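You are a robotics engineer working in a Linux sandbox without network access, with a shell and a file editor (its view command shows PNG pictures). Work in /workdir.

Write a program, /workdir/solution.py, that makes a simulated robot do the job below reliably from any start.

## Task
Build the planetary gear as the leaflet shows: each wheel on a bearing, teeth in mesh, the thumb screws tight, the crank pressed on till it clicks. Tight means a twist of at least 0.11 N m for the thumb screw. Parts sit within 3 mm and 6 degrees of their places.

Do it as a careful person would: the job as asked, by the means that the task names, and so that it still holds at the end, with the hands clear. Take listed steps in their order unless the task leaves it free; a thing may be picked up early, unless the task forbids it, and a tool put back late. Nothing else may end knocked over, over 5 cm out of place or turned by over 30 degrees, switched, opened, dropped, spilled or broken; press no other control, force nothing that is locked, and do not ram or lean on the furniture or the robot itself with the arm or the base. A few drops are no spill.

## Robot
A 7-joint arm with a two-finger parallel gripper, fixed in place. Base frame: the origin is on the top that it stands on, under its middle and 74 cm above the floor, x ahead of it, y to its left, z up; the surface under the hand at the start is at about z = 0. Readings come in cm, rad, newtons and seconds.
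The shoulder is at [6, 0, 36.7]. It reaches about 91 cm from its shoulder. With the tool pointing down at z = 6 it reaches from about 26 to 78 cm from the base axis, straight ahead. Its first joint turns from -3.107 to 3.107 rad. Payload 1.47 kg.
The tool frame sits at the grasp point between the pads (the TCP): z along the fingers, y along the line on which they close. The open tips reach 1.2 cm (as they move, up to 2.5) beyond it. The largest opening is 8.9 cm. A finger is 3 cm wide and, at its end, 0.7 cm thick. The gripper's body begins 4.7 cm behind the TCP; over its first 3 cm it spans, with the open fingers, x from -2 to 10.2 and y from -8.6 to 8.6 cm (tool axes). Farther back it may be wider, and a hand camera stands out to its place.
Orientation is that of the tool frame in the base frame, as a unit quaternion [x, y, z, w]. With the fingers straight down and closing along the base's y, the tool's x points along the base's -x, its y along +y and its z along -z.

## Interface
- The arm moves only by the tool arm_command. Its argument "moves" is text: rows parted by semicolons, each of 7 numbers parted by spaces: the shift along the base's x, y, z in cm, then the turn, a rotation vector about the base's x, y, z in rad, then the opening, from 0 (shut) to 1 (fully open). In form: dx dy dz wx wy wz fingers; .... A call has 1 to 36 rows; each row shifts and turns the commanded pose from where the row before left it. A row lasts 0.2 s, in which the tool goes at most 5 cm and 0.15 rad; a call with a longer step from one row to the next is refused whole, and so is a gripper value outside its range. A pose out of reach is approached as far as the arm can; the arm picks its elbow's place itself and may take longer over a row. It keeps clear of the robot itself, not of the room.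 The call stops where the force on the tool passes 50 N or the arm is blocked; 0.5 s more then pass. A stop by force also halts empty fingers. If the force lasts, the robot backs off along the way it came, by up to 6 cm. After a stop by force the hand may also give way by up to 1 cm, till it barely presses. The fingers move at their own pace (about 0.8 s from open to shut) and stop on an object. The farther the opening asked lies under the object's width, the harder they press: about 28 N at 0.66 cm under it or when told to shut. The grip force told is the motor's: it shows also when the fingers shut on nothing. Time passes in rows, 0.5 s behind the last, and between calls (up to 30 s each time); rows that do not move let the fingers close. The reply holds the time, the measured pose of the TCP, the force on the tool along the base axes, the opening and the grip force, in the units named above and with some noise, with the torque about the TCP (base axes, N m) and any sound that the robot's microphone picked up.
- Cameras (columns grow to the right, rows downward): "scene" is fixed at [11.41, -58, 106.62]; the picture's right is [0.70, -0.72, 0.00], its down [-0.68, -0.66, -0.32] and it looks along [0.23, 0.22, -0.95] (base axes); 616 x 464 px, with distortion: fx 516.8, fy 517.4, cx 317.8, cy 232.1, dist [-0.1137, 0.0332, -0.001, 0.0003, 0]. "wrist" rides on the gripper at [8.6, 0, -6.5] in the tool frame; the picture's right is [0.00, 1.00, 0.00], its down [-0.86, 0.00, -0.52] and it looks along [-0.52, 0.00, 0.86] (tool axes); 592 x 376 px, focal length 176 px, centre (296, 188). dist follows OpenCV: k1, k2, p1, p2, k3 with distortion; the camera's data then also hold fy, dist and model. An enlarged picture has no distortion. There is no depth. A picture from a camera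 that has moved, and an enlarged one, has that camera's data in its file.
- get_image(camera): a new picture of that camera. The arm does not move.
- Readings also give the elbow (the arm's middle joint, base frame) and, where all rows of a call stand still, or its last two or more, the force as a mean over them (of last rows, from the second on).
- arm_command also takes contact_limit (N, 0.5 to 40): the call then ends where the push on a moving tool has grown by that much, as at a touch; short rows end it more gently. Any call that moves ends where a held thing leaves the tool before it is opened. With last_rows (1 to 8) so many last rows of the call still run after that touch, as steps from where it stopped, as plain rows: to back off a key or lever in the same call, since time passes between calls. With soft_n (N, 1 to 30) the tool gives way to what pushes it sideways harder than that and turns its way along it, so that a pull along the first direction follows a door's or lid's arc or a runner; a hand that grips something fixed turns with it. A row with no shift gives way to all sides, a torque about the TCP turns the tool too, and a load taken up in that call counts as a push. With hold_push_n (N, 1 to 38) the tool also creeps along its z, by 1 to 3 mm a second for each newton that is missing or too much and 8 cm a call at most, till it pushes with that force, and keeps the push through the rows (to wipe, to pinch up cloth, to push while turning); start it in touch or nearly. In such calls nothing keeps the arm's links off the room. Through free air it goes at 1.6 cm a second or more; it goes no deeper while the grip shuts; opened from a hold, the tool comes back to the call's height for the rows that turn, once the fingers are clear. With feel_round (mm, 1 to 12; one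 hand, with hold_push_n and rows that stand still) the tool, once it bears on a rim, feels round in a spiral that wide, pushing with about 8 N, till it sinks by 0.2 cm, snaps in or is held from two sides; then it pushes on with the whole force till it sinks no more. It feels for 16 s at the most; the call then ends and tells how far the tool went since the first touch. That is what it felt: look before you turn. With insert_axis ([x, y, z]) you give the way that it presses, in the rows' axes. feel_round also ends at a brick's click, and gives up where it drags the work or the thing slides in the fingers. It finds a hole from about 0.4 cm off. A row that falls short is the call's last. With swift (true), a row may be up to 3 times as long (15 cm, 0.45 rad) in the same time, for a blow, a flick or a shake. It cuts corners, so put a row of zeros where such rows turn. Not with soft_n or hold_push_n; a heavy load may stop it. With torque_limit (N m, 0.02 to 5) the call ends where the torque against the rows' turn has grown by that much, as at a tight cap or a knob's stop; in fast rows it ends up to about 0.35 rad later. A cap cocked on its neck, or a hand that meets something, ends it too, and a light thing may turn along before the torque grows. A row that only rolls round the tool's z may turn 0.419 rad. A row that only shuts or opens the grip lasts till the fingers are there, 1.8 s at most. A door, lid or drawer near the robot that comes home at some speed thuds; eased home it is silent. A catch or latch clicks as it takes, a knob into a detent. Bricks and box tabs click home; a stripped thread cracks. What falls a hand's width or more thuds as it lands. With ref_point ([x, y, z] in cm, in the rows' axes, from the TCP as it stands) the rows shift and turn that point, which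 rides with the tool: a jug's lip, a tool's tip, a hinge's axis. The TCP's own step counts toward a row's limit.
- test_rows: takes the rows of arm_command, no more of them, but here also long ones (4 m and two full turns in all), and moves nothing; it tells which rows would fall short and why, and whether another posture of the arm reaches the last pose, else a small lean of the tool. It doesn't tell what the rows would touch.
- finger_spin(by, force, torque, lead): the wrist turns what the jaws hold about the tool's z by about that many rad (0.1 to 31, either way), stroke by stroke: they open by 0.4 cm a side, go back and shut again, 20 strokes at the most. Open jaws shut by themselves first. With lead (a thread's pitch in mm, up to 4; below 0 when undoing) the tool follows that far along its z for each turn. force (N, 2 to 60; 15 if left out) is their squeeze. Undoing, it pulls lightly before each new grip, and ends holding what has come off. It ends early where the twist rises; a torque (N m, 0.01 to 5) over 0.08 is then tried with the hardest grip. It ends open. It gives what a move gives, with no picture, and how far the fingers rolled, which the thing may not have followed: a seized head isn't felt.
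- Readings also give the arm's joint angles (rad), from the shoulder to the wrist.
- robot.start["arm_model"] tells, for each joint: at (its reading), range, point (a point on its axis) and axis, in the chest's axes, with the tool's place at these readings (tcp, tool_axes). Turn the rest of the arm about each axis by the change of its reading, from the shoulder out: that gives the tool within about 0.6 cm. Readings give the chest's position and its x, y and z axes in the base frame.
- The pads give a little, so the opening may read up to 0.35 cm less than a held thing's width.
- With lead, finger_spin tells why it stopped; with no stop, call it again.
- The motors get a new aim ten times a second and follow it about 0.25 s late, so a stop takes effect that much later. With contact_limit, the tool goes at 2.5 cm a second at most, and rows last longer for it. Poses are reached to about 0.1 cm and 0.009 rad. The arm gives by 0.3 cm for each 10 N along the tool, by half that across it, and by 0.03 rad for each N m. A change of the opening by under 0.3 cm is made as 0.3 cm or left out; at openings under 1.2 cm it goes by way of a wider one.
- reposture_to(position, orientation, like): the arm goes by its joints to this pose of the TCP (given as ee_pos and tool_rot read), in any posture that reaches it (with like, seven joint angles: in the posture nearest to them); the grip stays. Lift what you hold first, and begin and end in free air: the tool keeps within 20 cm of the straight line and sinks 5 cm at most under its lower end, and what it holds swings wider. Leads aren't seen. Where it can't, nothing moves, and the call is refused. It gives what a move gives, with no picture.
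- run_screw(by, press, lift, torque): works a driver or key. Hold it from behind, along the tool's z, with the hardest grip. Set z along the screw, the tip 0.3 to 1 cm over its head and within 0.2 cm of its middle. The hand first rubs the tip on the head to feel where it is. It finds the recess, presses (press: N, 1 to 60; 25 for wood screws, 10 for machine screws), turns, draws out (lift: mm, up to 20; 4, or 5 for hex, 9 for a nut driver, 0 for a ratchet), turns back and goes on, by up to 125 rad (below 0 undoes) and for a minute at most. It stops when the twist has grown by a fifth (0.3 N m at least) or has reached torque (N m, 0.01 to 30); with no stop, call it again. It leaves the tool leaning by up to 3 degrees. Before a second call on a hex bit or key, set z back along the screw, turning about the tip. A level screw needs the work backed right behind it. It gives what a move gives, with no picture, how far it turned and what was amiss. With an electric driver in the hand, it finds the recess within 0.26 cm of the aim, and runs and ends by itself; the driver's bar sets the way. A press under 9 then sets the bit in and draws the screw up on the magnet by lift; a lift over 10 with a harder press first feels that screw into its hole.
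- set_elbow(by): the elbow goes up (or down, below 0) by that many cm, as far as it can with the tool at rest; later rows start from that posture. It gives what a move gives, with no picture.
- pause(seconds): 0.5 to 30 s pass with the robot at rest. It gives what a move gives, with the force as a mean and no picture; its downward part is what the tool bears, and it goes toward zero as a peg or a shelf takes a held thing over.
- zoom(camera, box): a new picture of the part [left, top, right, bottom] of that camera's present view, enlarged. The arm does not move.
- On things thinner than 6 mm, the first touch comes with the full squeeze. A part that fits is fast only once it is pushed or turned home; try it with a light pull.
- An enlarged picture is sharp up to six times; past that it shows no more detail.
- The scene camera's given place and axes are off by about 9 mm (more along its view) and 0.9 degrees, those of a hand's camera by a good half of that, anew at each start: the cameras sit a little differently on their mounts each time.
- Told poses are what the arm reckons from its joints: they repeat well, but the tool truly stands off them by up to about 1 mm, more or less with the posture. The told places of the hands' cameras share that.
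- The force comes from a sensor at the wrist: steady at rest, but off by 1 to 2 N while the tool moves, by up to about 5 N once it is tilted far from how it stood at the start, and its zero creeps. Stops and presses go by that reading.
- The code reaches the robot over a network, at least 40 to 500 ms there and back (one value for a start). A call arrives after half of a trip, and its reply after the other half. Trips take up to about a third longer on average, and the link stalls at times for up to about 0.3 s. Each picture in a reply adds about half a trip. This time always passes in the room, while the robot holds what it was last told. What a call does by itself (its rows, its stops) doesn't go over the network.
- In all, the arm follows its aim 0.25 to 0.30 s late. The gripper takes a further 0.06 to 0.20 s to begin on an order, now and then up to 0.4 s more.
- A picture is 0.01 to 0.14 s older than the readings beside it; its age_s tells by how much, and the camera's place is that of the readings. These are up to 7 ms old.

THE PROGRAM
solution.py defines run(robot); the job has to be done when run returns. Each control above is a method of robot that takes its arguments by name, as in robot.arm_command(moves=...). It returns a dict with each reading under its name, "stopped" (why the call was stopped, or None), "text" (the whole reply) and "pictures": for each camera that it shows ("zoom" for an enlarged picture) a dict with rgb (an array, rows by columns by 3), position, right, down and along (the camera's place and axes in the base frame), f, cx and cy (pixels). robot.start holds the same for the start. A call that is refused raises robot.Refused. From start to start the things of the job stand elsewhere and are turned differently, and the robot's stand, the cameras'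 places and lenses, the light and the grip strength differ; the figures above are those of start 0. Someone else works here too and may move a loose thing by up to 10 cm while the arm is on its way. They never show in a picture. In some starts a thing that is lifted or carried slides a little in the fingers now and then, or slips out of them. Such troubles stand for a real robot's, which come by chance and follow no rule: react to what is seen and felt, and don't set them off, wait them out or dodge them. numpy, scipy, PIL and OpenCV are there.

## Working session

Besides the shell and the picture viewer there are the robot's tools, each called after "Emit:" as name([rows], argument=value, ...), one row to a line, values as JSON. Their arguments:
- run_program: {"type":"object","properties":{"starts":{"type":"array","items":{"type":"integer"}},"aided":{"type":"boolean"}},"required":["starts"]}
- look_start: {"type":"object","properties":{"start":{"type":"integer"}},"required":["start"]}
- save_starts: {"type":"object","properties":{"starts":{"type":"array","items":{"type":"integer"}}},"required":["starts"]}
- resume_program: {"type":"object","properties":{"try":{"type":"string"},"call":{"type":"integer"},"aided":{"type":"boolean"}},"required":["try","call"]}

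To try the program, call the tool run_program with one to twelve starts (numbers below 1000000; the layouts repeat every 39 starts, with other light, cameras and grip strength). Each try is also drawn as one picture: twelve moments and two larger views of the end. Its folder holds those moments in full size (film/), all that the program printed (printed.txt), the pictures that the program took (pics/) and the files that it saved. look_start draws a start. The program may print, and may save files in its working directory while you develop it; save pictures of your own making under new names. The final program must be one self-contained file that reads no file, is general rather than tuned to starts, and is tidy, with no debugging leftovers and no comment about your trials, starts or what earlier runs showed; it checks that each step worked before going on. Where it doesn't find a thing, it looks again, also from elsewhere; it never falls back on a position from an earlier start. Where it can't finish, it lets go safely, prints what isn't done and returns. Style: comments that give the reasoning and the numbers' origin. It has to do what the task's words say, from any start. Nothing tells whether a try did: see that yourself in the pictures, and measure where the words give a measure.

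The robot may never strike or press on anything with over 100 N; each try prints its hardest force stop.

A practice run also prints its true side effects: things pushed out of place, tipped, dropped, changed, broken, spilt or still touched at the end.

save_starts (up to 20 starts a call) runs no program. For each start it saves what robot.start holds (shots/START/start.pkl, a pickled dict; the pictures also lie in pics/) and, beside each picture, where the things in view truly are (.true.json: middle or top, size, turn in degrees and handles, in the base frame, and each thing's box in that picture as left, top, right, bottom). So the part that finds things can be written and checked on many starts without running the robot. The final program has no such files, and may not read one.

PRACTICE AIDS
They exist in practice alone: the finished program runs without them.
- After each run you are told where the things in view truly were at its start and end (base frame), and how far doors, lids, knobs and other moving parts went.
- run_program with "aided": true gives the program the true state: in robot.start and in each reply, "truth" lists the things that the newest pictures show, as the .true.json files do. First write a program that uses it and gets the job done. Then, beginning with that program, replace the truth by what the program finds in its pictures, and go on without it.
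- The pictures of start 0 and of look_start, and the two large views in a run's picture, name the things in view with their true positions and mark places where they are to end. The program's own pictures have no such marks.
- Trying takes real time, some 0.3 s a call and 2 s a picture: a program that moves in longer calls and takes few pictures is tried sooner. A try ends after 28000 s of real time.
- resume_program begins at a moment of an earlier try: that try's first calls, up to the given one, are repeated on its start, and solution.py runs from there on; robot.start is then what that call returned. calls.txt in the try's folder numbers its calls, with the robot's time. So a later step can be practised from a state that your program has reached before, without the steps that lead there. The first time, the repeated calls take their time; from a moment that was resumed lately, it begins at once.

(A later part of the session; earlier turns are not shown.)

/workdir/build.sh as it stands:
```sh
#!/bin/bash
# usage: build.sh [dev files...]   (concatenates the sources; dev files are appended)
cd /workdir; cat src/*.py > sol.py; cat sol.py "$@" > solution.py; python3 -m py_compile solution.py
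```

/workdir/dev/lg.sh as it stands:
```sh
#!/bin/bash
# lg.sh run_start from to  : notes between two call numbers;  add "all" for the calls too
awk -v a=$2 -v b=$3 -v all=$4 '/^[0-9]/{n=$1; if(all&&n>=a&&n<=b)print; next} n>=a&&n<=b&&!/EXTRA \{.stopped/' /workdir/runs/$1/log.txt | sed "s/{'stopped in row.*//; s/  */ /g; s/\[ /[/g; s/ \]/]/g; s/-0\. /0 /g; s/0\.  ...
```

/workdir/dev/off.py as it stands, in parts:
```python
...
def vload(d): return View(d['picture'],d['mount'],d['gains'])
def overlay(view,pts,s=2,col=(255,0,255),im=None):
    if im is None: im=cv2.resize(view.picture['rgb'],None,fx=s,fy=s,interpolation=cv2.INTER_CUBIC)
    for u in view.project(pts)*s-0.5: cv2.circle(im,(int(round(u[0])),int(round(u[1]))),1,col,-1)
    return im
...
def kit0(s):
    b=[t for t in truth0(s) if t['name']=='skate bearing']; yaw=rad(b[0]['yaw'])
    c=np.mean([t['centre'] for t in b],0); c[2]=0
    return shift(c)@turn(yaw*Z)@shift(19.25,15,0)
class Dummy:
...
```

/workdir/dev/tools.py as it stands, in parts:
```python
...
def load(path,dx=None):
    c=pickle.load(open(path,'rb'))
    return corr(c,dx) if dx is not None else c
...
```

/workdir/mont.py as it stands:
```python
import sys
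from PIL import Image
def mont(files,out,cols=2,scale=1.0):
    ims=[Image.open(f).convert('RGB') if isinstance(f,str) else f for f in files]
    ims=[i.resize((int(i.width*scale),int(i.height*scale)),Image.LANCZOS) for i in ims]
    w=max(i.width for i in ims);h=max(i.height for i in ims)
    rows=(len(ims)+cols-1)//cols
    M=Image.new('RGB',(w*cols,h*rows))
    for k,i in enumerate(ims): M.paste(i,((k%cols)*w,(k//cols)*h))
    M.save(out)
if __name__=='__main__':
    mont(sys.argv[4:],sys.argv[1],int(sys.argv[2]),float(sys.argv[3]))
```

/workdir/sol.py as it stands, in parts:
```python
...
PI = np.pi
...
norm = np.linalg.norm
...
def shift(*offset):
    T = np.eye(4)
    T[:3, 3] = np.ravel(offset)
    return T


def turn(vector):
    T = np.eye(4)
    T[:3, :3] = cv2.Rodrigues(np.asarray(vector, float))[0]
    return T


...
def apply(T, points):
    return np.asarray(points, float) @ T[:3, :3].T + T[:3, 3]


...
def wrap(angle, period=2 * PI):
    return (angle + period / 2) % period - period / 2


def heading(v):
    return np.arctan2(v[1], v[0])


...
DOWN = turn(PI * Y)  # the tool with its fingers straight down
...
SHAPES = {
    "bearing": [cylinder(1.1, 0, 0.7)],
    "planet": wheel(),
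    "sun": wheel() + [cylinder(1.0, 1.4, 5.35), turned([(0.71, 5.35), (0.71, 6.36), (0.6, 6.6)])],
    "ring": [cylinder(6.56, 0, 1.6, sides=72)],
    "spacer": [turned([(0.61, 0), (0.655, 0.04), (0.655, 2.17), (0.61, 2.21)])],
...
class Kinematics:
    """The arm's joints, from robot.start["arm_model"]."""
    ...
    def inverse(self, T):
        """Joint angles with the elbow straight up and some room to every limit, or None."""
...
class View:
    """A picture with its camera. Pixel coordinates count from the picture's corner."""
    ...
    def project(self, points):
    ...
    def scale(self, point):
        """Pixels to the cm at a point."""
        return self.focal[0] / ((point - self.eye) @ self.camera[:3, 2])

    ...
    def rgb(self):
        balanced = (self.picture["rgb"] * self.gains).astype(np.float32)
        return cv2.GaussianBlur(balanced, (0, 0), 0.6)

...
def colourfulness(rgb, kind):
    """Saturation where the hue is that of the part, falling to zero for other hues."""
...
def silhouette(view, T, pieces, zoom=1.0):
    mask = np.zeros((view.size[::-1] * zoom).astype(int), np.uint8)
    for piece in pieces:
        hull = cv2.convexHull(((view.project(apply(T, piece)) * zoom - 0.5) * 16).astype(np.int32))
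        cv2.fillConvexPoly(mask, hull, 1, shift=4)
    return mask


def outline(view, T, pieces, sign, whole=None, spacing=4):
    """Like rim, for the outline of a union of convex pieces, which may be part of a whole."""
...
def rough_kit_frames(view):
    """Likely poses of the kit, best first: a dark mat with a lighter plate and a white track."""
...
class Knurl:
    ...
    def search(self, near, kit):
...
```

View /workdir/v/a.png

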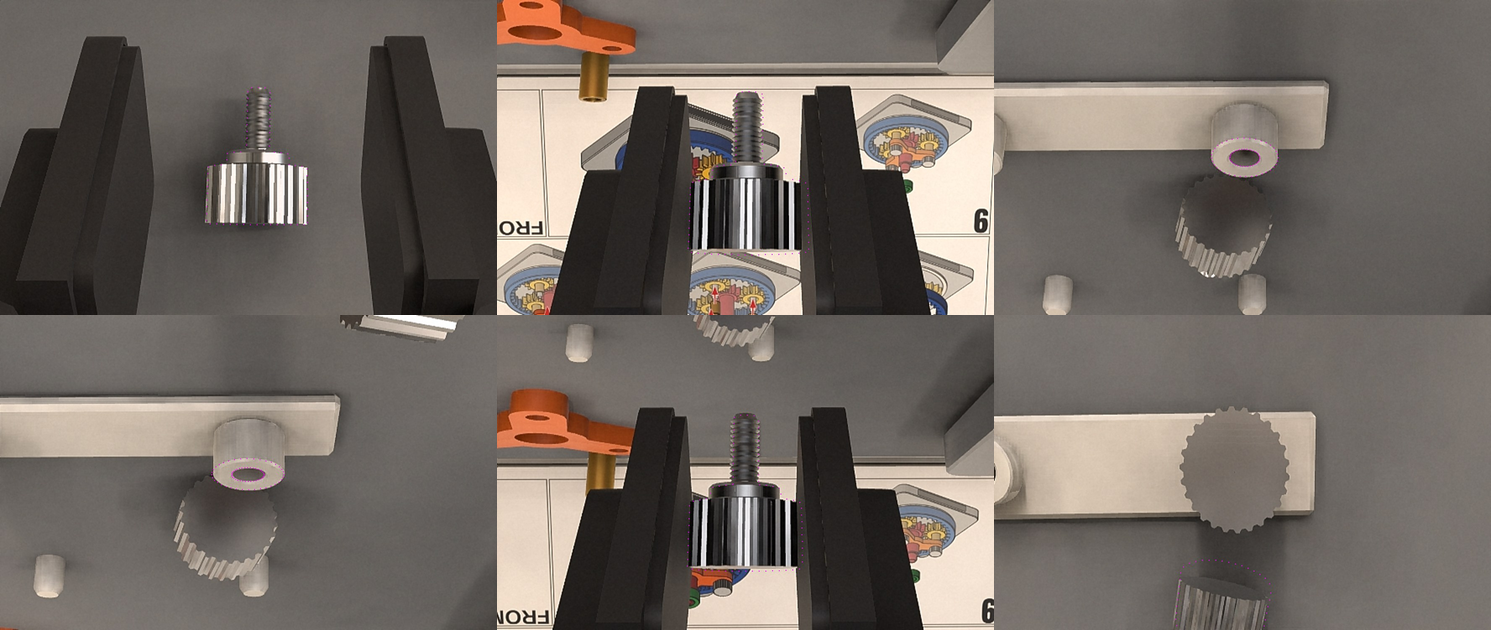

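```bash
cd /workdir; W=100 dev/lg.sh 013_start39 380 620 | grep -v "^# survey" | awk '/# tap/{t++; last=$0; next} {if(t)print t" taps, last:",last; t=0; print}' | tail -48; echo; W=100 dev/lg.sh 013_start56 40 230 | grep -v "^# survey" | awk '/# tap/{t++; last=$0; next} {if(t)print t" taps, last:",last; t=0; print}' | head -50
```

```text
# examine 468 screw 0.8 merit 1.0 [21.18 -4.8 1.71] tilt 90.0
# plan screw direct None
# plan screw standing ('cost', 1.47, 'open', 3.1, 'z.up', -0.62, 'cam', 0.79)
# fit 475 screw 0.86 [-0.03 0 0 0 0 -0.]
# picked screw 1.79 [-0.16 0 0.11 0 0 -0.]
# goal 0.51
# fit 483 screw 0.74 [0 0 -0.08 0 0.02 -0.]
# fit 483 screw 0.74 [0 0 -0.08 0 0.03 -0.]
# socket 487 0.56 [0.07 0.07 -0.07]
# fit 488 screw 0.75 [0 0 -0.02 0 0 0.]
# fit 488 screw 0.75 [0 0 -0.02 0 0 -0.]
36 taps, last: # tap [-0.3 0.17] [0.17 0.2 0.39]
# TROUBLE the screw's tip did not find the hole
# examine 539 screw 0.29 merit 1.0 [14.81 4.42 1.] tilt 64.17
# examine 551 screw 0.82 merit 2.04 [14.51 2.92 1.74] tilt 90.0
# plan screw direct None
# plan screw standing None
# plan screw lying ('cost', 0.56, 'open', 3.1, 'z.up', -1.0, 'cam', 0.0)
# fit 558 screw 0.67 [0.01 0.03 0 0 0 -0.]
# picked screw 1.79 [0.01 0 0.06 -0.01 0 -0.]
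# goal 0.09
# fit 565 screw 0.51 [0.02 0.01 -0.01 0 -0.03 0.01]
# fit 565 screw 0.51 [0.07 0.01 -0.05 0 -0.03 0.01]
# fit 565 screw 0.48 [-0.01 0.01 -0.13 0 0.09 0.02]
# fit 565 screw 0.5 [0.12 0.01 -0.07 0 -0.11 0.01]
# fit 565 screw 0.51 [0.14 0.01 -0.12 0 -0.03 0.]
# fit 565 screw 0.48 [0.08 0.01 -0.21 0 0.08 0.02]
# fit 565 screw 0.5 [0.17 0.01 -0.13 0 -0.12 0.01]
# fit 565 screw 0.51 [0.2 0.01 -0.18 0 -0.04 0.01]
# fit 565 screw 0.48 [0.14 0.01 -0.26 0 0.08 0.02]
# fit 565 screw 0.5 [0.24 0.01 -0.21 0 -0.13 0.]
# fit 565 screw 0.05 [-0.11 -0.01 -1.18 0 0.02 -0.03]
# fit 565 screw 0.47 [0.39 -0.06 -0.47 0 0.07 -0.02]
# fit 565 screw 0.06 [-0.13 -0.01 -1.2 0 -0.13 -0.03]
# fit 565 screw 0.51 [0 0.01 0.03 0 -0.05 0.01]
# examine 574 screw 0.88 merit 1.0 [8.2 -12.78 1.71] tilt 90.0
# plan screw direct None
# plan screw standing ('cost', 1.67, 'open', 3.1, 'z.up', -0.62, 'cam', 0.79)
# fit 581 screw 0.87 [-0.04 0 0 0 0 -0.]
# picked screw 1.82 [-0.13 0 0.09 0 0 0.01]
# goal 0.56
# fit 588 screw 0.68 [0.07 -0.03 -0.12 0 -0.01 -0.]
# fit 588 screw 0.68 [0 -0.03 -0.12 0 -0.02 -0.01]
# socket 592 0.89 [0.02 0.1 0.01]
# fit 593 screw 0.66 [0.05 0 0.05 0 0.02 -0.]
# fit 593 screw 0.66 [0 0 0.05 0 0.03 -0.]
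2 taps, last: # tap [-0.1 0.] [-0.07 0.04 -0.5]
# racked [24.9 -12.98 1.18]

# CHECKPOINT 13 call 46
# examine 50 screw 0.82 merit 2.23 [21.72 -3.16 1.74] tilt 90.0
# plan screw direct None
# plan screw standing ('cost', 1.47, 'open', 3.1, 'z.up', -0.62, 'cam', 0.79)
# fit 57 screw 0.79 [-0.02 0.01 0 0 0 0.01]
# picked screw 1.84 [-0.15 0 0.05 0 0 0.01]
# goal 0.49
# fit 65 screw 0.66 [0.01 0.01 -0.14 0 0 -0.]
# fit 65 screw 0.66 [0 0.01 -0.14 0 0 0.]
# socket 69 0.95 [-0.03 -0.01 0.02]
# fit 70 screw 0.75 [-0.08 -0.01 -0.02 0 0 -0.]
# fit 70 screw 0.74 [0 -0.02 0.02 0 0 -0.]
1 taps, last: # tap [0 0.] [0.07 -0.06 -0.5]
# racked [15.01 -13. 1.11]
# examine 80 screw 0.28 merit 1.0 [17.94 -12.03 0.97] tilt 64.17
# examine 92 screw 0.86 merit 2.0 [28.81 2.82 1.75] tilt 90.0
# plan screw direct None
# plan screw standing ('cost', 1.47, 'open', 3.1, 'z.up', -0.62, 'cam', 0.79)
# fit 99 screw 0.84 [-0.01 -0.03 0 0 0 -0.01]
# picked screw 1.84 [-0.16 0 0.07 0 0 -0.]
# goal 0.49
# fit 107 screw 0.72 [0.14 0.03 -0.01 0 -0.01 0.01]
# socket 111 0.48 [0 0.04 0.06]
# fit 112 screw 0.77 [-0.03 0 -0.11 0 0.02 -0.]
# fit 112 screw 0.77 [0 -0.01 -0.11 0 0.03 0.]
36 taps, last: # tap [-0.3 0.17] [0.18 0.06 0.37]
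# TROUBLE the screw's tip did not find the hole
# examine 167 screw 0.81 merit 1.0 [19.56 -0.47 0.97] tilt 64.17
# plan screw direct None
# plan screw standing ('cost', 1.47, 'open', 3.1, 'z.up', -0.62, 'cam', -0.79)
# fit 172 screw 0.33 [-0.03 0 0 0 0 -0.01]
# TROUBLE the screw is no longer where it was
# examine 193 screw 0.82 merit 2.1 [19.42 -0.21 0.75] tilt 55.37
# plan screw direct None
# plan screw standing ('cost', 1.47, 'open', 3.1, 'z.up', -0.62, 'cam', -0.79)
# fit 197 screw 0.35 [-0.02 0.02 0 0 0 0.01]
# TROUBLE the screw is no longer where it was
# examine 215 screw 0.82 merit 2.12 [19.45 -0.18 0.8] tilt 55.46
# plan screw direct None
# plan screw standing ('cost', 1.47, 'open', 3.1, 'z.up', -0.62, 'cam', -0.79)
# fit 219 screw 0.36 [-0.03 0.01 0 0 0 0.02]
# TROUBLE the screw is no longer where it was
```

```bash
cd /workdir; n=$(grep -n "TROUBLE" runs/013_start6/log.txt | head -1 | cut -d: -f1); sed -n "$((n-11)),$((n+9))p" runs/013_start6/log.txt | sed "s/{'stopped in.*//; s/arm_com //; s/T\[[^]]*\]//" | cut -c1-150; echo; cut -c1-130 runs/013_start51/log.txt; echo; W=100 dev/lg.sh 013_start45 90 260 | grep -v "^# survey" | awk '/# fit/{t++; if(t<2)print; next} {t=0; print}' | head -34
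```

```text
227 13 {'contact_limit': 8} t394.3 [21.07 -17.3 7.0] F[-0.3 0.2 0.2]  o3.4 g0.0 q[1.2 -1.0 -1.8 2.8 1.6 -1.0 -1.6]  
228 zoom
# fit 228 bearing 0.9 [-0.14  0.17  0.    0.    0.   -0.  ]
229 1  t395.8 [20.88 -17.1 4.77] F[-0.2 0.2 0.4]  o3.4 g0.0 q[1.2 -1.0 -1.9 2.8 1.5 -0.9 -1.5]  
230 3 {'contact_limit': 4} t397.2 [20.81 -17.17 3.86] F[-0.2 0.5 0.2]  o3.4 g0.1 q[1.2 -1.0 -2.0 2.8 1.4 -0.9 -1.5]  
231 1  t398.5 [20.81 -17.17 3.88] F[-0.5 0.4 0.3]  o2.2 g27.9 q[1.2 -1.0 -2.0 2.8 1.4 -0.9 -1.5]  
# picked bearing 2.2 [-0.   -0.    0.06 -0.01 -0.   -0.01]
232 3  t399.9 [20.85 -17.12 5.64] F[0.0 0.3 0.0]  o2.2 g28.2 q[1.2 -1.0 -1.9 2.8 1.5 -0.9 -1.6]  
# goal 0.32
233 25  t405.8 [51.61 -4.03 11.8] F[-0.1 0.4 0.0]  o2.2 g27.9 q[2.3 -1.2 -1.9 1.7 1.9 -1.2 -2.1]  
234 3  t407.3 [51.56 -4.1 17.81] F[-0.2 0.4 -0.1]  o2.2 g27.9 q[2.3 -1.1 -1.8 1.7 2.0 -1.3 -2.1]  
# TROUBLE it found no way there; nothing moved
236 3  t409.0 [51.6 -4.04 20.76] F[-0.3 0.3 0.0]  o2.2 g28.2 q[2.3 -1.1 -1.8 1.7 2.1 -1.3 -2.2]  
237 36  t413.6 [64.3 -11.96 15.74] F[-1.3 4.8 1.4]  o2.2 g27.2 q[2.1 -1.6 -2.2 2.1 -0.5 -1.4 -0.5] hardest press of base trunk or arm so far: 32 N | s
# EXTRA {'the forearm leant on something, up to 40 N': '', 'hardest press of base, trunk or arm so far': '32 N', 'stops so far': 1, 'stopped in row 19
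# TROUBLE the way was cut short: stopped in row 19: the arm was blocked (forearm on something outside); the commanded pose is now the measured one
238 3  t415.1 [64.31 -12.0 18.76] F[-1.5 4.8 1.6]  o2.2 g28.5 q[2.1 -1.6 -2.2 2.1 -0.5 -1.4 -0.5] hardest press of base trunk or arm so far: 32 N | st
# EXTRA {'hardest press of base, trunk or arm so far': '32 N', 'stops so far': 1}
239 31  t423.0 [59.54 -8.3 23.3] F[0.0 0.5 0.1]  o2.16 g27.9 q[2.6 -1.1 -2.0 1.0 2.2 -1.5 -2.0] hardest press of base trunk or arm so far: 32 N | stop
# EXTRA {'hardest press of base, trunk or arm so far': '32 N', 'stops so far': 1}
240 3  t424.6 [59.54 -8.18 29.38] F[-0.2 0.4 0.0]  o2.16 g28.0 q[2.7 -1.1 -2.0 0.8 2.2 -1.6 -2.1] hardest press of base trunk or arm so far: 32 N | st

1 arm_com 5  t3.1 [17.11 41.01 39.96] F[-0.1 -0.2 -0.2] T[0.03 -0.01 0.0] o8.87 g0.2 q[1.2 -0.2 0.1 2.0 0.0 1.3 -1.9]  
2 get_image
3 arm_com 15  t9.0 [-18.75 69.93 21.74] F[1.1 0.6 1.2] T[0.04 0.04 -0.05] o8.93 g0.0 q[1.8 0.9 0.1 1.1 -0.1 0.9 0.1]  
4 zoom
5 arm_com 7  t12.4 [-18.77 69.84 37.69] F[0.3 -0.3 -0.2] T[0.05 0.05 0.0] o8.87 g0.0 q[1.9 1.0 0.1 0.4 -0.1 1.4 0.0]  {'out of rea
# EXTRA {'out of reach, approached as far as the arm can': "row 7 (row 7: the arm would meet the robot's body; short by 2.3 cm and
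6 get_image
7 arm_com 5  t16.4 [-20.2 70.77 21.63] F[1.2 -0.3 1.6] T[0.01 0.03 0.02] o8.93 g0.0 q[1.8 1.0 0.1 1.0 -0.1 0.9 0.1]  
8 zoom
9 arm_com 15  t21.8 [37.51 66.92 21.26] F[-0.4 0.2 -0.2] T[0.0 -0.05 -0.02] o8.87 g0.1 q[1.0 0.8 0.2 1.5 -0.1 0.4 -0.7]  
10 zoom
11 arm_com 7  t25.1 [37.48 66.9 40.01] F[-0.4 -0.1 0.1] T[0.01 -0.07 -0.03] o8.87 g0.1 q[1.0 0.6 0.2 1.2 -0.1 0.8 -0.7]  
12 get_image
13 arm_com 3  t27.5 [37.56 66.89 51.85] F[-0.4 -0.3 -0.6] T[0.08 -0.07 -0.03] o8.87 g0.0 q[1.1 0.8 0.2 0.5 -0.1 1.3 -0.7]  

# step 2.5 [-1.6 0.3 13.7] [48.44 -2.24] 1.16
# step 2.39 [-0.8 -0.2 16.7] [48.45 -2.21] 1.16
# step 2.09 [1.7 -0.2 16.8] [48.39 -2.23] 1.16
# step 1.39 [0.6 -0.1 16.8] [48.4 -2.22] 1.16
# step 0.68 [0.8 0.4 17.1] [48.39 -2.22] 1.16
# step 0.31 [0.2 -0.7 17.] [48.4 -2.22] 1.16
# step 0.05 [-0.4 0.4 19.6] [48.42 -2.23] 1.16
# step 0.05 [-4.8 -0.3 29.2] [48.42 -2.21] 1.19
# pressed 0.05
# BUILT bearing t 172.3 base [0 -0.02 -0.] 0.0
# CHECKPOINT 7 call 100
# examine 105 sun 0.89 merit 0.95 [29.6 -13.18 0.79] tilt 0.0
# plan sun direct None
# plan sun standing ('cost', 1.05, 'open', 3.2, 'z.up', -0.94, 'cam', -0.34)
# fit 108 sun 0.9 [0.08 -0.02 0 0 0 0.]
# picked sun 2.01 [0.05 0 -0.02 0 0 0.]
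# goal 0.0
# fit 116 sun 0.35 [0.04 0 -0.01 0 -0.01 -0.02]
# TROUBLE the sun has shifted in the fingers past measuring
# examine 132 sun 0.95 merit 1.0 [-24.96 -8.12 0.83] tilt 0.0
# plan sun direct None
# plan sun standing ('cost', 1.05, 'open', 3.2, 'z.up', -0.94, 'cam', -0.34)
# fit 135 sun 0.95 [-0.02 -0.04 0 0 0 -0.]
# picked sun 1.95 [-0.03 0 0.04 0 0 0.01]
# goal 0.04
# fit 142 sun 0.98 [0.05 -0.01 -0.03 0 -0.01 0.]
# examine 158 sun 0.95 merit 1.0 [-24.94 -8.02 0.78] tilt 0.0
# plan sun direct None
# plan sun standing ('cost', 1.05, 'open', 3.2, 'z.up', -0.94, 'cam', -0.34)
# fit 161 sun 1.0 [-0.03 0.02 0 0 0 0.]
# picked sun 1.95 [0.02 0 0.04 0 -0.01 -0.]
# goal 0.04
# fit 169 sun 0.9 [0.03 0.01 0.04 0 0 0.]
# examine 185 sun 0.95 merit 1.0 [-25.01 -8.01 0.85] tilt 0.0
```

```bash
cd /workdir; for r in 0 16; do grep -B1 -h "TROUBLE" runs/013_start$r/log.txt | grep -v "^--" | cut -c1-90; done; grep -h "^# fit" runs/013_start{0,6,16,17,39,42,55}/log.txt | awk '{k=$4; if($3!=n[k]){g[k]=g[k]" "$5; n[k]=$3}} END{for(k in g) print k, g[k]}' | sed 's/ 0\./ ./g' | cut -c1-420; sed -n 1,400p runs/013_start6/log.txt | awk '/^[0-9]/ && $1>=215 && $1<=227' | sed "s/{'stopped in.*//; s/arm_com //; s/T\[[^]]*\]//; s/F\[[^]]*\]//" | cut -c1-170; ls runs/013_start51/pics | head -20 | tr '\n' ' '
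```

```text
# fit 485 ring 0.0 [ 0.  0.  0. -0.  0. -0.]
# TROUBLE the ring is no longer where it was
# fit 550 spacer 0.0 [-0.07 -0.   -1.13  0.   -0.15  0.  ]
# TROUBLE the spacer has shifted in the fingers past measuring
# fit 504 spacer 0.14 [ 0.22 -0.07 -0.    0.    0.    0.  ]
# TROUBLE the spacer is no longer where it was
spacer  .98 .4 .99 1.0 .64 .14 .82 .87 1.0 .97 .99 1.0 1.0 .61 .88 1.0 .98 .83 .78 .78 .99 .63 .9 .97 .65 .92 1.0 .61 .77 .85 .98 .89
ring  .0 .98 .89 .95 .85 .96 .85
carrier  .54 .97 .9 .99 .98
bearing  .96 .61 .98 .61 .98 .65 .92 .62 1.0 .81 .97 .58 .97 .85 .96 .59 .9 .97 .92 .94 .73 .98 .91 .98 .9 .98 .53 .97 .83 .96 .9 .97 .74 .96 .94 .96 .54 .97 .56 .93 .7 1.0 .82 .99 .73 .93 .85
crank  .72 .63 .82 .84 .94 .75 .7 .69
sun  .95 .88 .98 .86 .98 .78 1.0 .92 .95 .89
planet  .76 .88 .94 .69 .97 .86 .93 .74 .88 .77 .53 .8 .89 .87 .96 .75 .9 .93 .97 .83 .81 .91 .91 .66 .95 .83
screw  .84 .72 .82 .86 .74 .75 .67 .51 .87 .68 .66
215 3  t353.2 [45.47 -4.0 6.21]   o1.16 g0.1 q[-0.0 0.4 -0.1 2.5 0.1 0.3 -0.1]  
216 6  t355.3 [45.51 -4.01 11.93]   o1.16 g0.0 q[0.0 0.2 -0.1 2.5 0.0 0.4 -0.0]  
217 zoom
218 1  t358.1 [45.5 -4.0 11.88]   o8.88 g0.1 q[0.0 0.2 -0.1 2.5 0.0 0.4 -0.0]  
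219 19  t362.8 [19.58 -25.76 10.22]   o8.88 g0.0 q[-0.7 0.0 -0.4 2.9 -0.0 0.3 -2.5]  
220 zoom
221 36  t371.3 [22.17 -24.17 11.29]   o8.88 g0.1 q[-0.6 -0.1 -0.3 2.9 1.4 0.2 -0.2]  
222 28  t377.7 [23.28 -20.22 12.12]   o8.88 g0.0 q[-0.5 -0.1 -0.3 2.9 2.6 0.1 1.5]  
223 zoom
224 1  t380.5 [23.28 -20.22 12.11]   o3.4 g0.1 q[-0.5 -0.1 -0.3 2.9 2.6 0.1 1.5]  
225 36  t389.3 [20.29 -19.2 11.96]   o3.4 g0.1 q[1.0 -0.9 -1.6 2.8 1.8 -1.0 -1.4]  
226 4  t390.9 [20.9 -17.31 11.92]   o3.4 g0.1 q[1.0 -1.0 -1.6 2.8 1.8 -1.0 -1.7]  
227 13 {'contact_limit': 8} t394.3 [21.07 -17.3 7.0]   o3.4 g0.0 q[1.2 -1.0 -1.8 2.8 1.6 -1.0 -1.6]  
000_scene.json 000_scene.png 000_wrist.json 000_wrist.png 002_scene.json 002_scene.png 005_zoom.json 005_zoom.png 007_scene.json 007_scene.png 009_zoom.json 009_zoom.png 012_zoom.json 012_zoom.png 014_scene.json 014_scene.png 
```

```bash
cd /workdir/runs; python3 - <<'E'
import sys; sys.path.insert(0,'/workdir')
from mont import mont
from PIL import Image
f=['013_start45/fit116.jpg','013_start0/fit485.jpg','013_start0/fit550.jpg','013_start16/fit504.jpg','013_start51/pics/000_scene.png','013_start51/pics/002_scene.png']
mont([Image.open(x).convert('RGB').resize((500,340)) for x in f],'/workdir/v/a.png',3)
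E
```

```text
(no output)
```

View /workdir/v/a.png

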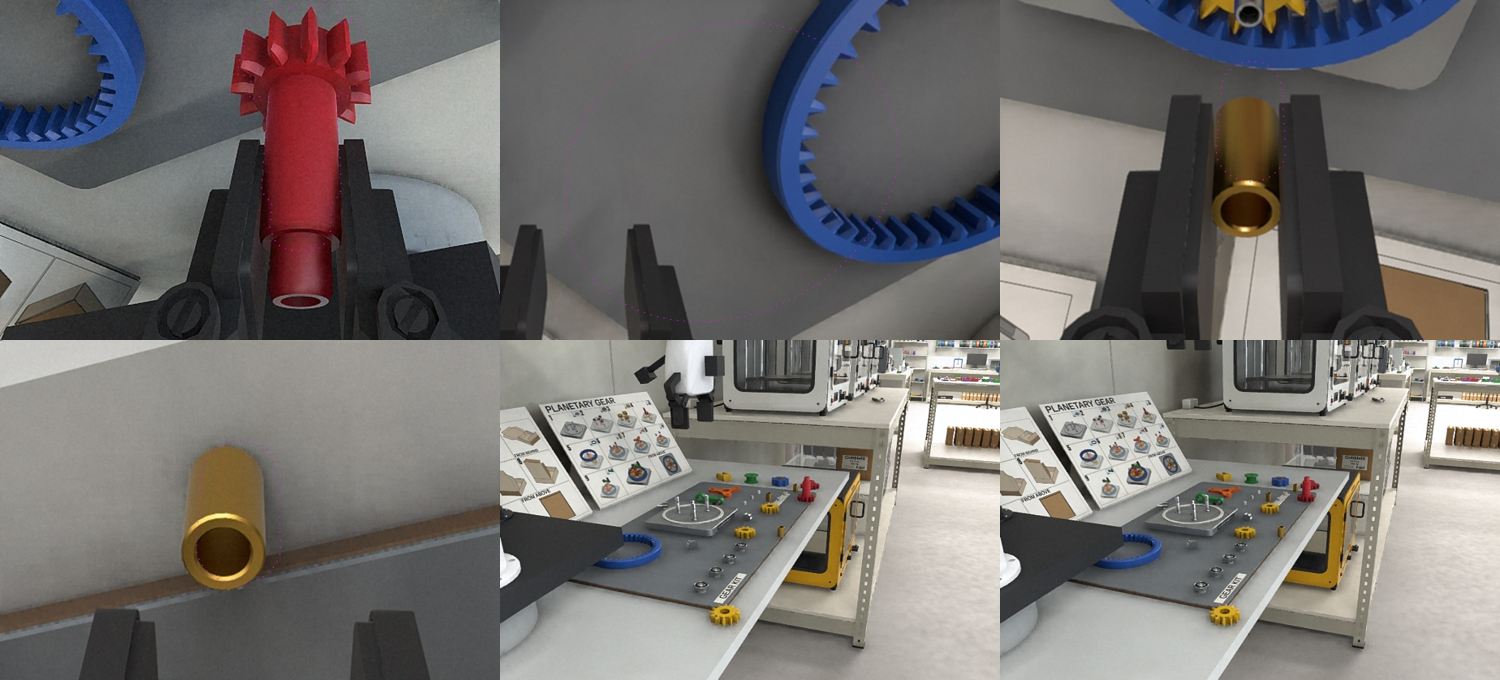

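Emit:
save_starts(starts=[39,40,41,42,43,44,45,46,47,48,49,50,51,52,53,54,55,56,57,58])

```text
shots/39: start.pkl, pics/000_scene.true.json, pics/000_wrist.true.json
shots/40: start.pkl, pics/000_scene.true.json, pics/000_wrist.true.json
shots/41: start.pkl, pics/000_scene.true.json, pics/000_wrist.true.json
shots/42: start.pkl, pics/000_scene.true.json, pics/000_wrist.true.json
shots/43: start.pkl, pics/000_scene.true.json, pics/000_wrist.true.json
shots/44: start.pkl, pics/000_scene.true.json, pics/000_wrist.true.json
shots/45: start.pkl, pics/000_scene.true.json, pics/000_wrist.true.json
shots/46: start.pkl, pics/000_scene.true.json, pics/000_wrist.true.json
shots/47: start.pkl, pics/000_scene.true.json, pics/000_wrist.true.json
shots/48: start.pkl, pics/000_scene.true.json, pics/000_wrist.true.json
shots/49: start.pkl, pics/000_scene.true.json, pics/000_wrist.true.json
shots/50: start.pkl, pics/000_scene.true.json, pics/000_wrist.true.json
shots/51: start.pkl, pics/000_scene.true.json, pics/000_wrist.true.json
shots/52: start.pkl, pics/000_scene.true.json, pics/000_wrist.true.json
shots/53: start.pkl, pics/000_scene.true.json, pics/000_wrist.true.json
shots/54: start.pkl, pics/000_scene.true.json, pics/000_wrist.true.json
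shots/55: start.pkl, pics/000_scene.true.json, pics/000_wrist.true.json
shots/56: start.pkl, pics/000_scene.true.json, pics/000_wrist.true.json
shots/57: start.pkl, pics/000_scene.true.json, pics/000_wrist.true.json
shots/58: start.pkl, pics/000_scene.true.json, pics/000_wrist.true.json
```

Emit:
save_starts(starts=[78,79,80,81,82,83,84,85,86,87,88,89,90,91,92,93,94,95,96,97])

```text
shots/78: start.pkl, pics/000_scene.true.json, pics/000_wrist.true.json
shots/79: start.pkl, pics/000_scene.true.json, pics/000_wrist.true.json
shots/80: start.pkl, pics/000_scene.true.json, pics/000_wrist.true.json
shots/81: start.pkl, pics/000_scene.true.json, pics/000_wrist.true.json
shots/82: start.pkl, pics/000_scene.true.json, pics/000_wrist.true.json
shots/83: start.pkl, pics/000_scene.true.json, pics/000_wrist.true.json
shots/84: start.pkl, pics/000_scene.true.json, pics/000_wrist.true.json
shots/85: start.pkl, pics/000_scene.true.json, pics/000_wrist.true.json
shots/86: start.pkl, pics/000_scene.true.json, pics/000_wrist.true.json
shots/87: start.pkl, pics/000_scene.true.json, pics/000_wrist.true.json
shots/88: start.pkl, pics/000_scene.true.json, pics/000_wrist.true.json
shots/89: start.pkl, pics/000_scene.true.json, pics/000_wrist.true.json
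shots/90: start.pkl, pics/000_scene.true.json, pics/000_wrist.true.json
shots/91: start.pkl, pics/000_scene.true.json, pics/000_wrist.true.json
shots/92: start.pkl, pics/000_scene.true.json, pics/000_wrist.true.json
shots/93: start.pkl, pics/000_scene.true.json, pics/000_wrist.true.json
shots/94: start.pkl, pics/000_scene.true.json, pics/000_wrist.true.json
shots/95: start.pkl, pics/000_scene.true.json, pics/000_wrist.true.json
shots/96: start.pkl, pics/000_scene.true.json, pics/000_wrist.true.json
shots/97: start.pkl, pics/000_scene.true.json, pics/000_wrist.true.json
```

```bash
cd /workdir; python3 - <<'E'
import re,glob,numpy as np
for f in sorted(glob.glob('runs/013*/log.txt')):
    Q=[(int(l.split()[0]),l.split()[1],[float(v) for v in re.search(r'q\[([^\]]*)\]',l).group(1).split()]) for l in open(f) if l[0].isdigit() and ' q[' in l]
    q=np.array([x[2] for x in Q])[6:]
    if len(q)>10: print(f[9:-8],'repost',sum(x[1]=='repostu' for x in Q),'q6<.15:',(q[:,5]<.15).sum(),'min',q[:,5].min(),'|q5|>.6:',(abs(q[:,4])>.6).sum(),'max',abs(q[:,4]).max(),'q4max',q[:,3].max(),'n',len(q))
import sys; sys.path.insert(0,'dev')
from off import *
k=Kinematics(Dummy(0).start); print(k.range.T)
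for r in (19,20,22,25,30,35,40,45,50):
    print(r,[None if q is None else (round(q[3],2),round(q[5],2)) for q in (k.inverse(shift(6+r,0,z)@turn(PI*Z)@DOWN) for z in (3,10,20))])
E
```

```text
start0 repost 8 q6<.15: 19 min -0.5 |q5|>.6: 9 max 1.5 q4max 3.1 n 474
start16 repost 6 q6<.15: 25 min -0.1 |q5|>.6: 5 max 1.1 q4max 3.0 n 489
start17 repost 6 q6<.15: 47 min -0.8 |q5|>.6: 7 max 1.4 q4max 3.0 n 516
start39 repost 6 q6<.15: 31 min -0.7 |q5|>.6: 35 max 1.7 q4max 3.0 n 477
start42 repost 2 q6<.15: 1 min -0.4 |q5|>.6: 5 max 2.4 q4max 2.9 n 146
start43 repost 3 q6<.15: 7 min -0.9 |q5|>.6: 79 max 2.6 q4max 2.9 n 245
start45 repost 25 q6<.15: 4 min 0.0 |q5|>.6: 6 max 0.8 q4max 3.0 n 371
start55 repost 3 q6<.15: 5 min 0.1 |q5|>.6: 8 max 1.1 q4max 2.9 n 149
start56 repost 4 q6<.15: 10 min -0.6 |q5|>.6: 21 max 1.2 q4max 2.9 n 263
start6 repost 1 q6<.15: 49 min -1.7 |q5|>.6: 34 max 2.7 q4max 3.0 n 207
[[-3.054 -2.025 -3.054 -0.052 -3.054 -1.658 -3.054]
 [ 3.054  2.059  3.054  3.159  3.054  3.107  3.054]]
19 [None, None, None]
20 [(np.float64(3.09), np.float64(-0.28)), None, None]
22 [(np.float64(3.04), np.float64(-0.22)), None, (np.float64(3.06), np.float64(0.85))]
25 [(np.float64(2.95), np.float64(-0.14)), (np.float64(3.02), np.float64(0.22)), (np.float64(2.97), np.float64(0.76))]
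30 [(np.float64(2.8), np.float64(-0.03)), (np.float64(2.85), np.float64(0.26)), (np.float64(2.81), np.float64(0.7))]
35 [(np.float64(2.63), np.float64(0.08)), (np.float64(2.68), np.float64(0.31)), (np.float64(2.65), np.float64(0.68))]
40 [(np.float64(2.46), np.float64(0.18)), (np.float64(2.51), np.float64(0.37)), (np.float64(2.47), np.float64(0.69))]
45 [(np.float64(2.28), np.float64(0.28)), (np.float64(2.32), np.float64(0.45)), (np.float64(2.29), np.float64(0.72))]
50 [(np.float64(2.09), np.float64(0.39)), (np.float64(2.12), np.float64(0.53)), (np.float64(2.1), np.float64(0.78))]
```

```bash
cd /workdir; cat > dev/t_kit.py <<'E'
import sys; sys.path.insert(0,'/workdir/dev')
from off import *
from multiprocessing import Pool
def one(s):
    st=Dummy(s).start; K=kit0(s%39); out=f"{s}:"
    for cam in('scene','wrist'):
        v=View(st['pictures'][cam]); F=rough_kit_frames(v)
        e=[(norm((f-K)[:2,3]),abs(wrap(heading(f[:3,0])-heading(K[:3,0])))) for _,f in F]
        ok=[i for i,(d,a) in enumerate(e) if d<6 and a<.15]
        out+=f" {cam[0]}{ok[0] if ok else 'X'}/{F[0][0]:.2f}"+('' if cam=='wrist' else f"(z{v.eye[2]:.0f})")
    return out
if __name__=='__main__':
    print(' | '.join(Pool(2).map(one,[*range(20),*range(39,59),*range(78,98)])))
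E
./build.sh; time python3 dev/t_kit.py
```

```text
0: s0/0.39(z107) w0/0.17 | 1: s0/0.38(z107) w0/0.32 | 2: s0/0.40(z106) w0/0.32 | 3: s0/0.31(z93) w0/0.24 | 4: s0/0.40(z106) w0/0.24 | 5: s0/0.39(z104) wX/0.15 | 6: s0/0.46(z103) w1/0.17 | 7: s0/0.25(z83) w0/0.31 | 8: s0/0.33(z106) w0/0.15 | 9: s0/0.44(z87) w0/0.34 | 10: s0/0.22(z107) w0/0.28 | 11: s0/0.34(z85) w0/0.32 | 12: s0/0.45(z87) wX/0.13 | 13: s0/0.26(z41) w0/0.30 | 14: s0/0.38(z82) w0/0.39 | 15: s0/0.39(z108) wX/0.15 | 16: s0/0.34(z112) w0/0.34 | 17: s0/0.38(z110) w0/0.36 | 18: s0/0.39(z76) w0/0.19 | 19: s0/0.37(z106) wX/0.16 | 39: s0/0.35(z110) w0/0.40 | 40: s0/0.41(z110) w1/0.17 | 41: s0/0.35(z72) w0/0.27 | 42: s0/0.35(z92) w0/0.21 | 43: s0/0.35(z105) w0/0.34 | 44: s0/0.28(z47) w0/0.28 | 45: s0/0.39(z66) w0/0.35 | 46: s0/0.29(z110) w0/0.38 | 47: s0/0.35(z106) w0/0.27 | 48: s0/0.35(z93) w0/0.32 | 49: s0/0.41(z107) wX/0.24 | 50: s0/0.29(z108) wX/0.15 | 51: sX/0.15(z39) w1/0.22 | 52: s0/0.40(z109) wX/0.15 | 53: s0/0.37(z101) w0/0.25 | 54: s0/0.44(z107) w0/0.15 | 55: s0/0.39(z91) wX/0.25 | 56: s0/0.39(z111) w0/0.25 | 57: s0/0.41(z87) w0/0.19 | 58: s0/0.33(z103) w0/0.32 | 78: s0/0.37(z105) w0/0.41 | 79: s0/0.41(z107) w2/0.13 | 80: s0/0.40(z109) w0/0.33 | 81: s0/0.34(z44) w0/0.35 | 82: s0/0.40(z102) w0/0.17 | 83: s0/0.39(z112) wX/0.14 | 84: s0/0.40(z109) w0/0.28 | 85: s0/0.35(z110) w0/0.25 | 86: s0/0.31(z105) w0/0.32 | 87: s0/0.29(z78) w0/0.18 | 88: s0/0.38(z92) w0/0.28 | 89: s0/0.31(z69) w0/0.18 | 90: s0/0.29(z87) w0/0.24 | 91: s0/0.27(z37) w0/0.24 | 92: s0/0.31(z80) w0/0.31 | 93: s0/0.40(z106) w0/0.40 | 94: s0/0.41(z108) wX/0.23 | 95: s0/0.37(z104) w0/0.15 | 96: s0/0.39(z109) w0/0.14 | 97: s0/0.42(z107) w0/0.33
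real	1m16.112s
user	2m6.596s
sys	0m1.846s
```

```bash
cd /workdir; cat > dev/t_fit.py <<'E'
import sys; sys.path.insert(0,'/workdir/dev')
from off import *
ims=[]
for f in sys.argv[1:]:
    d=pickle.load(open(f'runs/{f}.pkl','rb')); v=vload(d['view']); k=d['kind']; c=colourfulness(v.rgb,k)
    m=silhouette(v,d['old'],SHAPES[k])>0; r,g,b=v.rgb[m].T; h=np.degrees(np.arctan2((g-b)*.866,r-(g+b)/2)); print(f,k,'hue',np.percentile(h,[10,50,90]),'col',np.percentile(c[m],[10,50,90]),'gains',v.gains,'scale',v.scale(d['old'][:3,3]))
    im=np.dstack([np.clip(c*300,0,255).astype(np.uint8)]*3); im=cv2.resize(im,None,fx=2,fy=2)
    p=apply(d['old'],outline(v,d['old'],SHAPES[k],0)[0]); im=overlay(v,p,2,(255,0,0),im); u=v.project(p)*2; cc=(u.min(0)+u.max(0))/2; r=np.ptp(u,axis=0).max()*0.6
    ims.append(Image.fromarray(im).crop((cc[0]-r,cc[1]-r,cc[0]+r,cc[1]+r)).resize((400,400),Image.LANCZOS))
mont(ims,'v/a.png',4)
E
python3 dev/t_fit.py 013_start45/fit116 013_start0/fit550 013_start16/fit504 013_start17/$(grep "^# fit.* bearing 0.5" runs/013_start17/log.txt | head -1 | awk '{print "fit"$3}' | sed 's/^$/x/') 2>&1 | tail -4; grep -B3 "fit 504" runs/013_start16/log.txt | cut -c1-150; grep "# examine.*spacer" runs/013_start16/log.txt
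```

```text
  File "/workdir/dev/t_fit.py", line 5, in <module>
    d=pickle.load(open(f'runs/{f}.pkl','rb')); v=vload(d['view']); k=d['kind']; c=colourfulness(v.rgb,k)
                  ~~~~^^^^^^^^^^^^^^^^^^^^^^
FileNotFoundError: [Errno 2] No such file or directory: 'runs/013_start17/.pkl'
502 arm_com 1  t750.1 [48.74 -16.57 9.49] F[0.2 -0.2 -0.3] T[-0.01 0.03 -0.01] o2.47 g0.1 q[-0.2 0.4 -0.1 2.3 0.1 0.5 1.6]  
503 arm_com 2  t751.2 [47.94 -17.84 7.05] F[-0.3 -0.8 -0.1] T[0.08 -0.03 0.0] o2.47 g0.0 q[-0.3 0.5 -0.1 2.3 0.1 0.4 1.4]  
504 zoom
# fit 504 spacer 0.14 [ 0.22 -0.07 -0.    0.    0.    0.  ]
# examine 501 spacer 0.87 merit 0.95 [ -0.75 -21.45  -0.05] tilt 0.0
# examine 514 spacer 0.84 merit 0.95 [  2.23 -22.05   0.08] tilt 0.0
# examine 547 spacer 0.9 merit 0.92 [  6.47 -18.5    0.87] tilt 0.0
# examine 582 spacer 0.87 merit 0.69 [ 18.95 -15.38   0.85] tilt 0.0
```

```bash
cd /workdir; python3 dev/t_fit.py 013_start45/fit116 013_start0/fit550 013_start16/fit504 2>&1 | tail -4
```

```text
013_start45/fit116 sun hue [-4.964 -3.203 -1.523] col [0.487 0.678 0.738] gains [1.037 0.978 0.986] scale 37.21687708763076
013_start0/fit550 spacer hue [23.694 36.027 39.693] col [0.185 0.535 0.646] gains [0.982 0.991 1.028] scale 58.543719244004045
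013_start16/fit504 spacer hue [-11.67   36.729  40.486] col [0.    0.44  0.635] gains [0.99  0.99  1.021] scale 67.70298993926899
```

View /workdir/v/a.png

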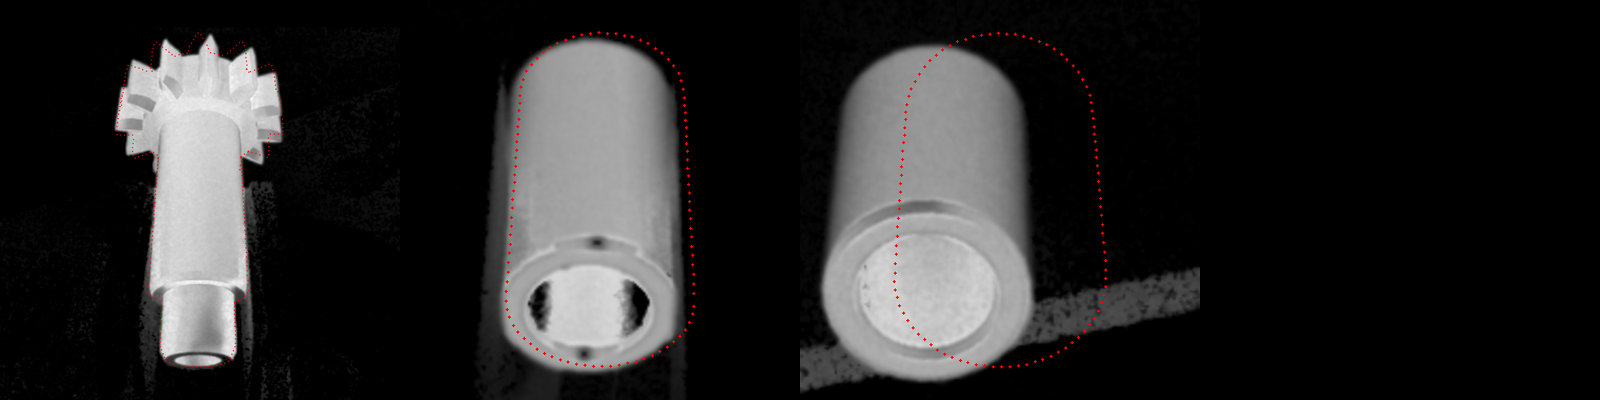

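```bash
cd /workdir; for r in 0 16 17 39 42 55; do echo -n "$r: "; awk '/^# lowered/{l=l" "$3} /^# stir/{s++} /^# worked/{printf "%s[%s|st%d w%s", substr($3,1,2), l, s, $4; l=""; s=0; m=0} /^# step/{gsub(/[\[\]]/," "); if($6>m)m=$6} /^# pressed/{printf " p%s/%dN",$3,m; m=0} /^# BUILT/{printf "] "}' runs/013_start$r/log.txt; echo; done; for r in 0 16 17 39; do grep "^# teeth" runs/013_start$r/log.txt | cut -c1-80;  grep "^# BUILT" runs/013_start$r/log.txt | tail -1; done; grep -h "^# locate" runs/013_start{0,16,17,39}/log.txt | awk '{printf "%s ", $NF}' | sed 's/0\././g'; cd runs; python3 ../mont.py ../v/a.png 3 0.85 013_start17/after{6,8,12}.png
```

```text
0: be[ 2.76|st1 w2.69 p-0.0/20N] be[ 3.49 3.49 3.48 3.48|st3 w3.48 p-0.01/32N] be[ 3.4|st1 w2.96 p-0.04/24N] be[ 3.47 3.39|st2 w3.34 p-0.01/21N] pl[ 0.04|st0 w0.04 p-0.0/5N] pl[ 0.02|st0 w0.02 p-0.03/5N] pl[ 0.31|st1 w-0.02 p-0.02/4N] su[ 0.47|st1 w-0.11 p-0.14/4N] ri[ -0.08|st0 w-0.06] sp[ -0.12|st0 w-0.12] 
16: be[ 2.78|st1 w2.71 p0.1/21N] be[ 3.58|st1 w3.38 p0.08/21N] be[ 3.45 3.41|st2 w3.38 p0.06/26N] be[ 3.47 3.43|st2 w3.3 p0.1/33N] pl[ -0.03|st0 w-0.04 p0.05/4N] pl[ 0.47|st1 w-0.09 p0.05/5N] pl[ 0.04|st0 w0.03 p0.06/4N] su[ 2.26 -0.13|st1 w-0.13 p-0.03/4N] ri[ -0.03|st0 w-0.03] sp[ 0.54 0.12|st1 w0.03] sp[ 0.87 0.61 0.12|st2 w0.12] sp[ -0.01|st0 w-0.01] 
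17: be[ 3.01|st1 w2.84 p-0.08/37N] be[ 3.41 3.43|st2 w3.42 p-0.04/35N] be[ 3.56 3.44 3.44 3.43|st3 w3.43 p-0.05/33N] be[ 3.46|st1 w2.53 p-0.06/22N] pl[ 0.45|st1 w-0.12 p-0.04/7N] pl[ 0.52|st1 w-0.04 p-0.02/5N] pl[ 0.5|st1 w-0.04 p-0.03/4N] su[ -0.02|st0 w-0.02 p-0.17/4N] ri[ -0.12|st0 w-0.12] sp[ -0.03|st0 w-0.03] sp[ -0.05|st0 w-0.05] sp[ 0.01|st0 w0.01] ca[ 0.01|st0 w-0.0] 
39: be[ 3.38|st1 w3.15 p0.06/22N] be[ 3.26|st1 w3.13 p-0.02/26N] be[ 3.34|st1 w3.34 p-0.01/36N] sp[ -0.08|st0 w-0.08] sp[ 2.76 1.79 1.71 1.55 1.35 0.93|st5 w-0.2] sp[ 2.65 -0.07|st1 w-0.07] ca[ 0.64 -0.06|st1 w-0.06] 
42: be[ 2.84|st1 w2.83 p-0.01/32N] su[ 0.53|st1 w-0.03 p-0.12/5N] cr[ 0.22|st1 w0.22 p0.11/5N] 
55: be[ 2.86|st1 w2.82 p0.03/32N] su[ -0.04|st0 w-0.04 p-0.06/6N] cr[ 0.13|st0 w0.13 p0.13/6N] 
# teeth 436 [0.2  0.1  0.38] [0.19 0.18 0.18]
# teeth 477 [-0.48  0.94  1.68] [0.19 0.17 0.18]
# teeth 502 [-0.28  0.94  1.89] [0.19 0.18 0.18]
# BUILT spacer t 869.8 base [-0.04  0.02  0.03] 0.0
# teeth 432 [0.42 0.77 0.28] [0.18 0.17 0.18]
# teeth 470 [ 0.23  0.54 -0.21] [0.18 0.15 0.17]
# BUILT spacer t 889.3 base [-0.01  0.03 -0.  ] 0.0
# teeth 435 [-0.17  0.26 -0.02] [0.19 0.18 0.18]
# teeth 470 [0.1  0.09 0.35] [0.2  0.18 0.18]
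# BUILT carrier t 872.1 base [-0.03 -0.01 -0.01] 0.0
# BUILT carrier t 594.6 base [-0.18 -0.01 -0.01] -0.01
.86 .99 .8 .83 .85 .91 .92 .88 .75 .9 .97 .95 .97 .93 .94 .96 .87 .93 .98 .95 .85 .96 .96 .91 .94 .91 .86 .97 1.0 .97 .98 .9 1.0 .98 .97 1.0 1.0 .0 .97 .95 .98 .82 .97 .89 .94 .93 .98 .91 .95 .99 .99 .94 .98 .96 .94 1.0 .0 .0 .0 .82 .81 .98 .91 .92 .86 .77 .87 .88 .84 
```

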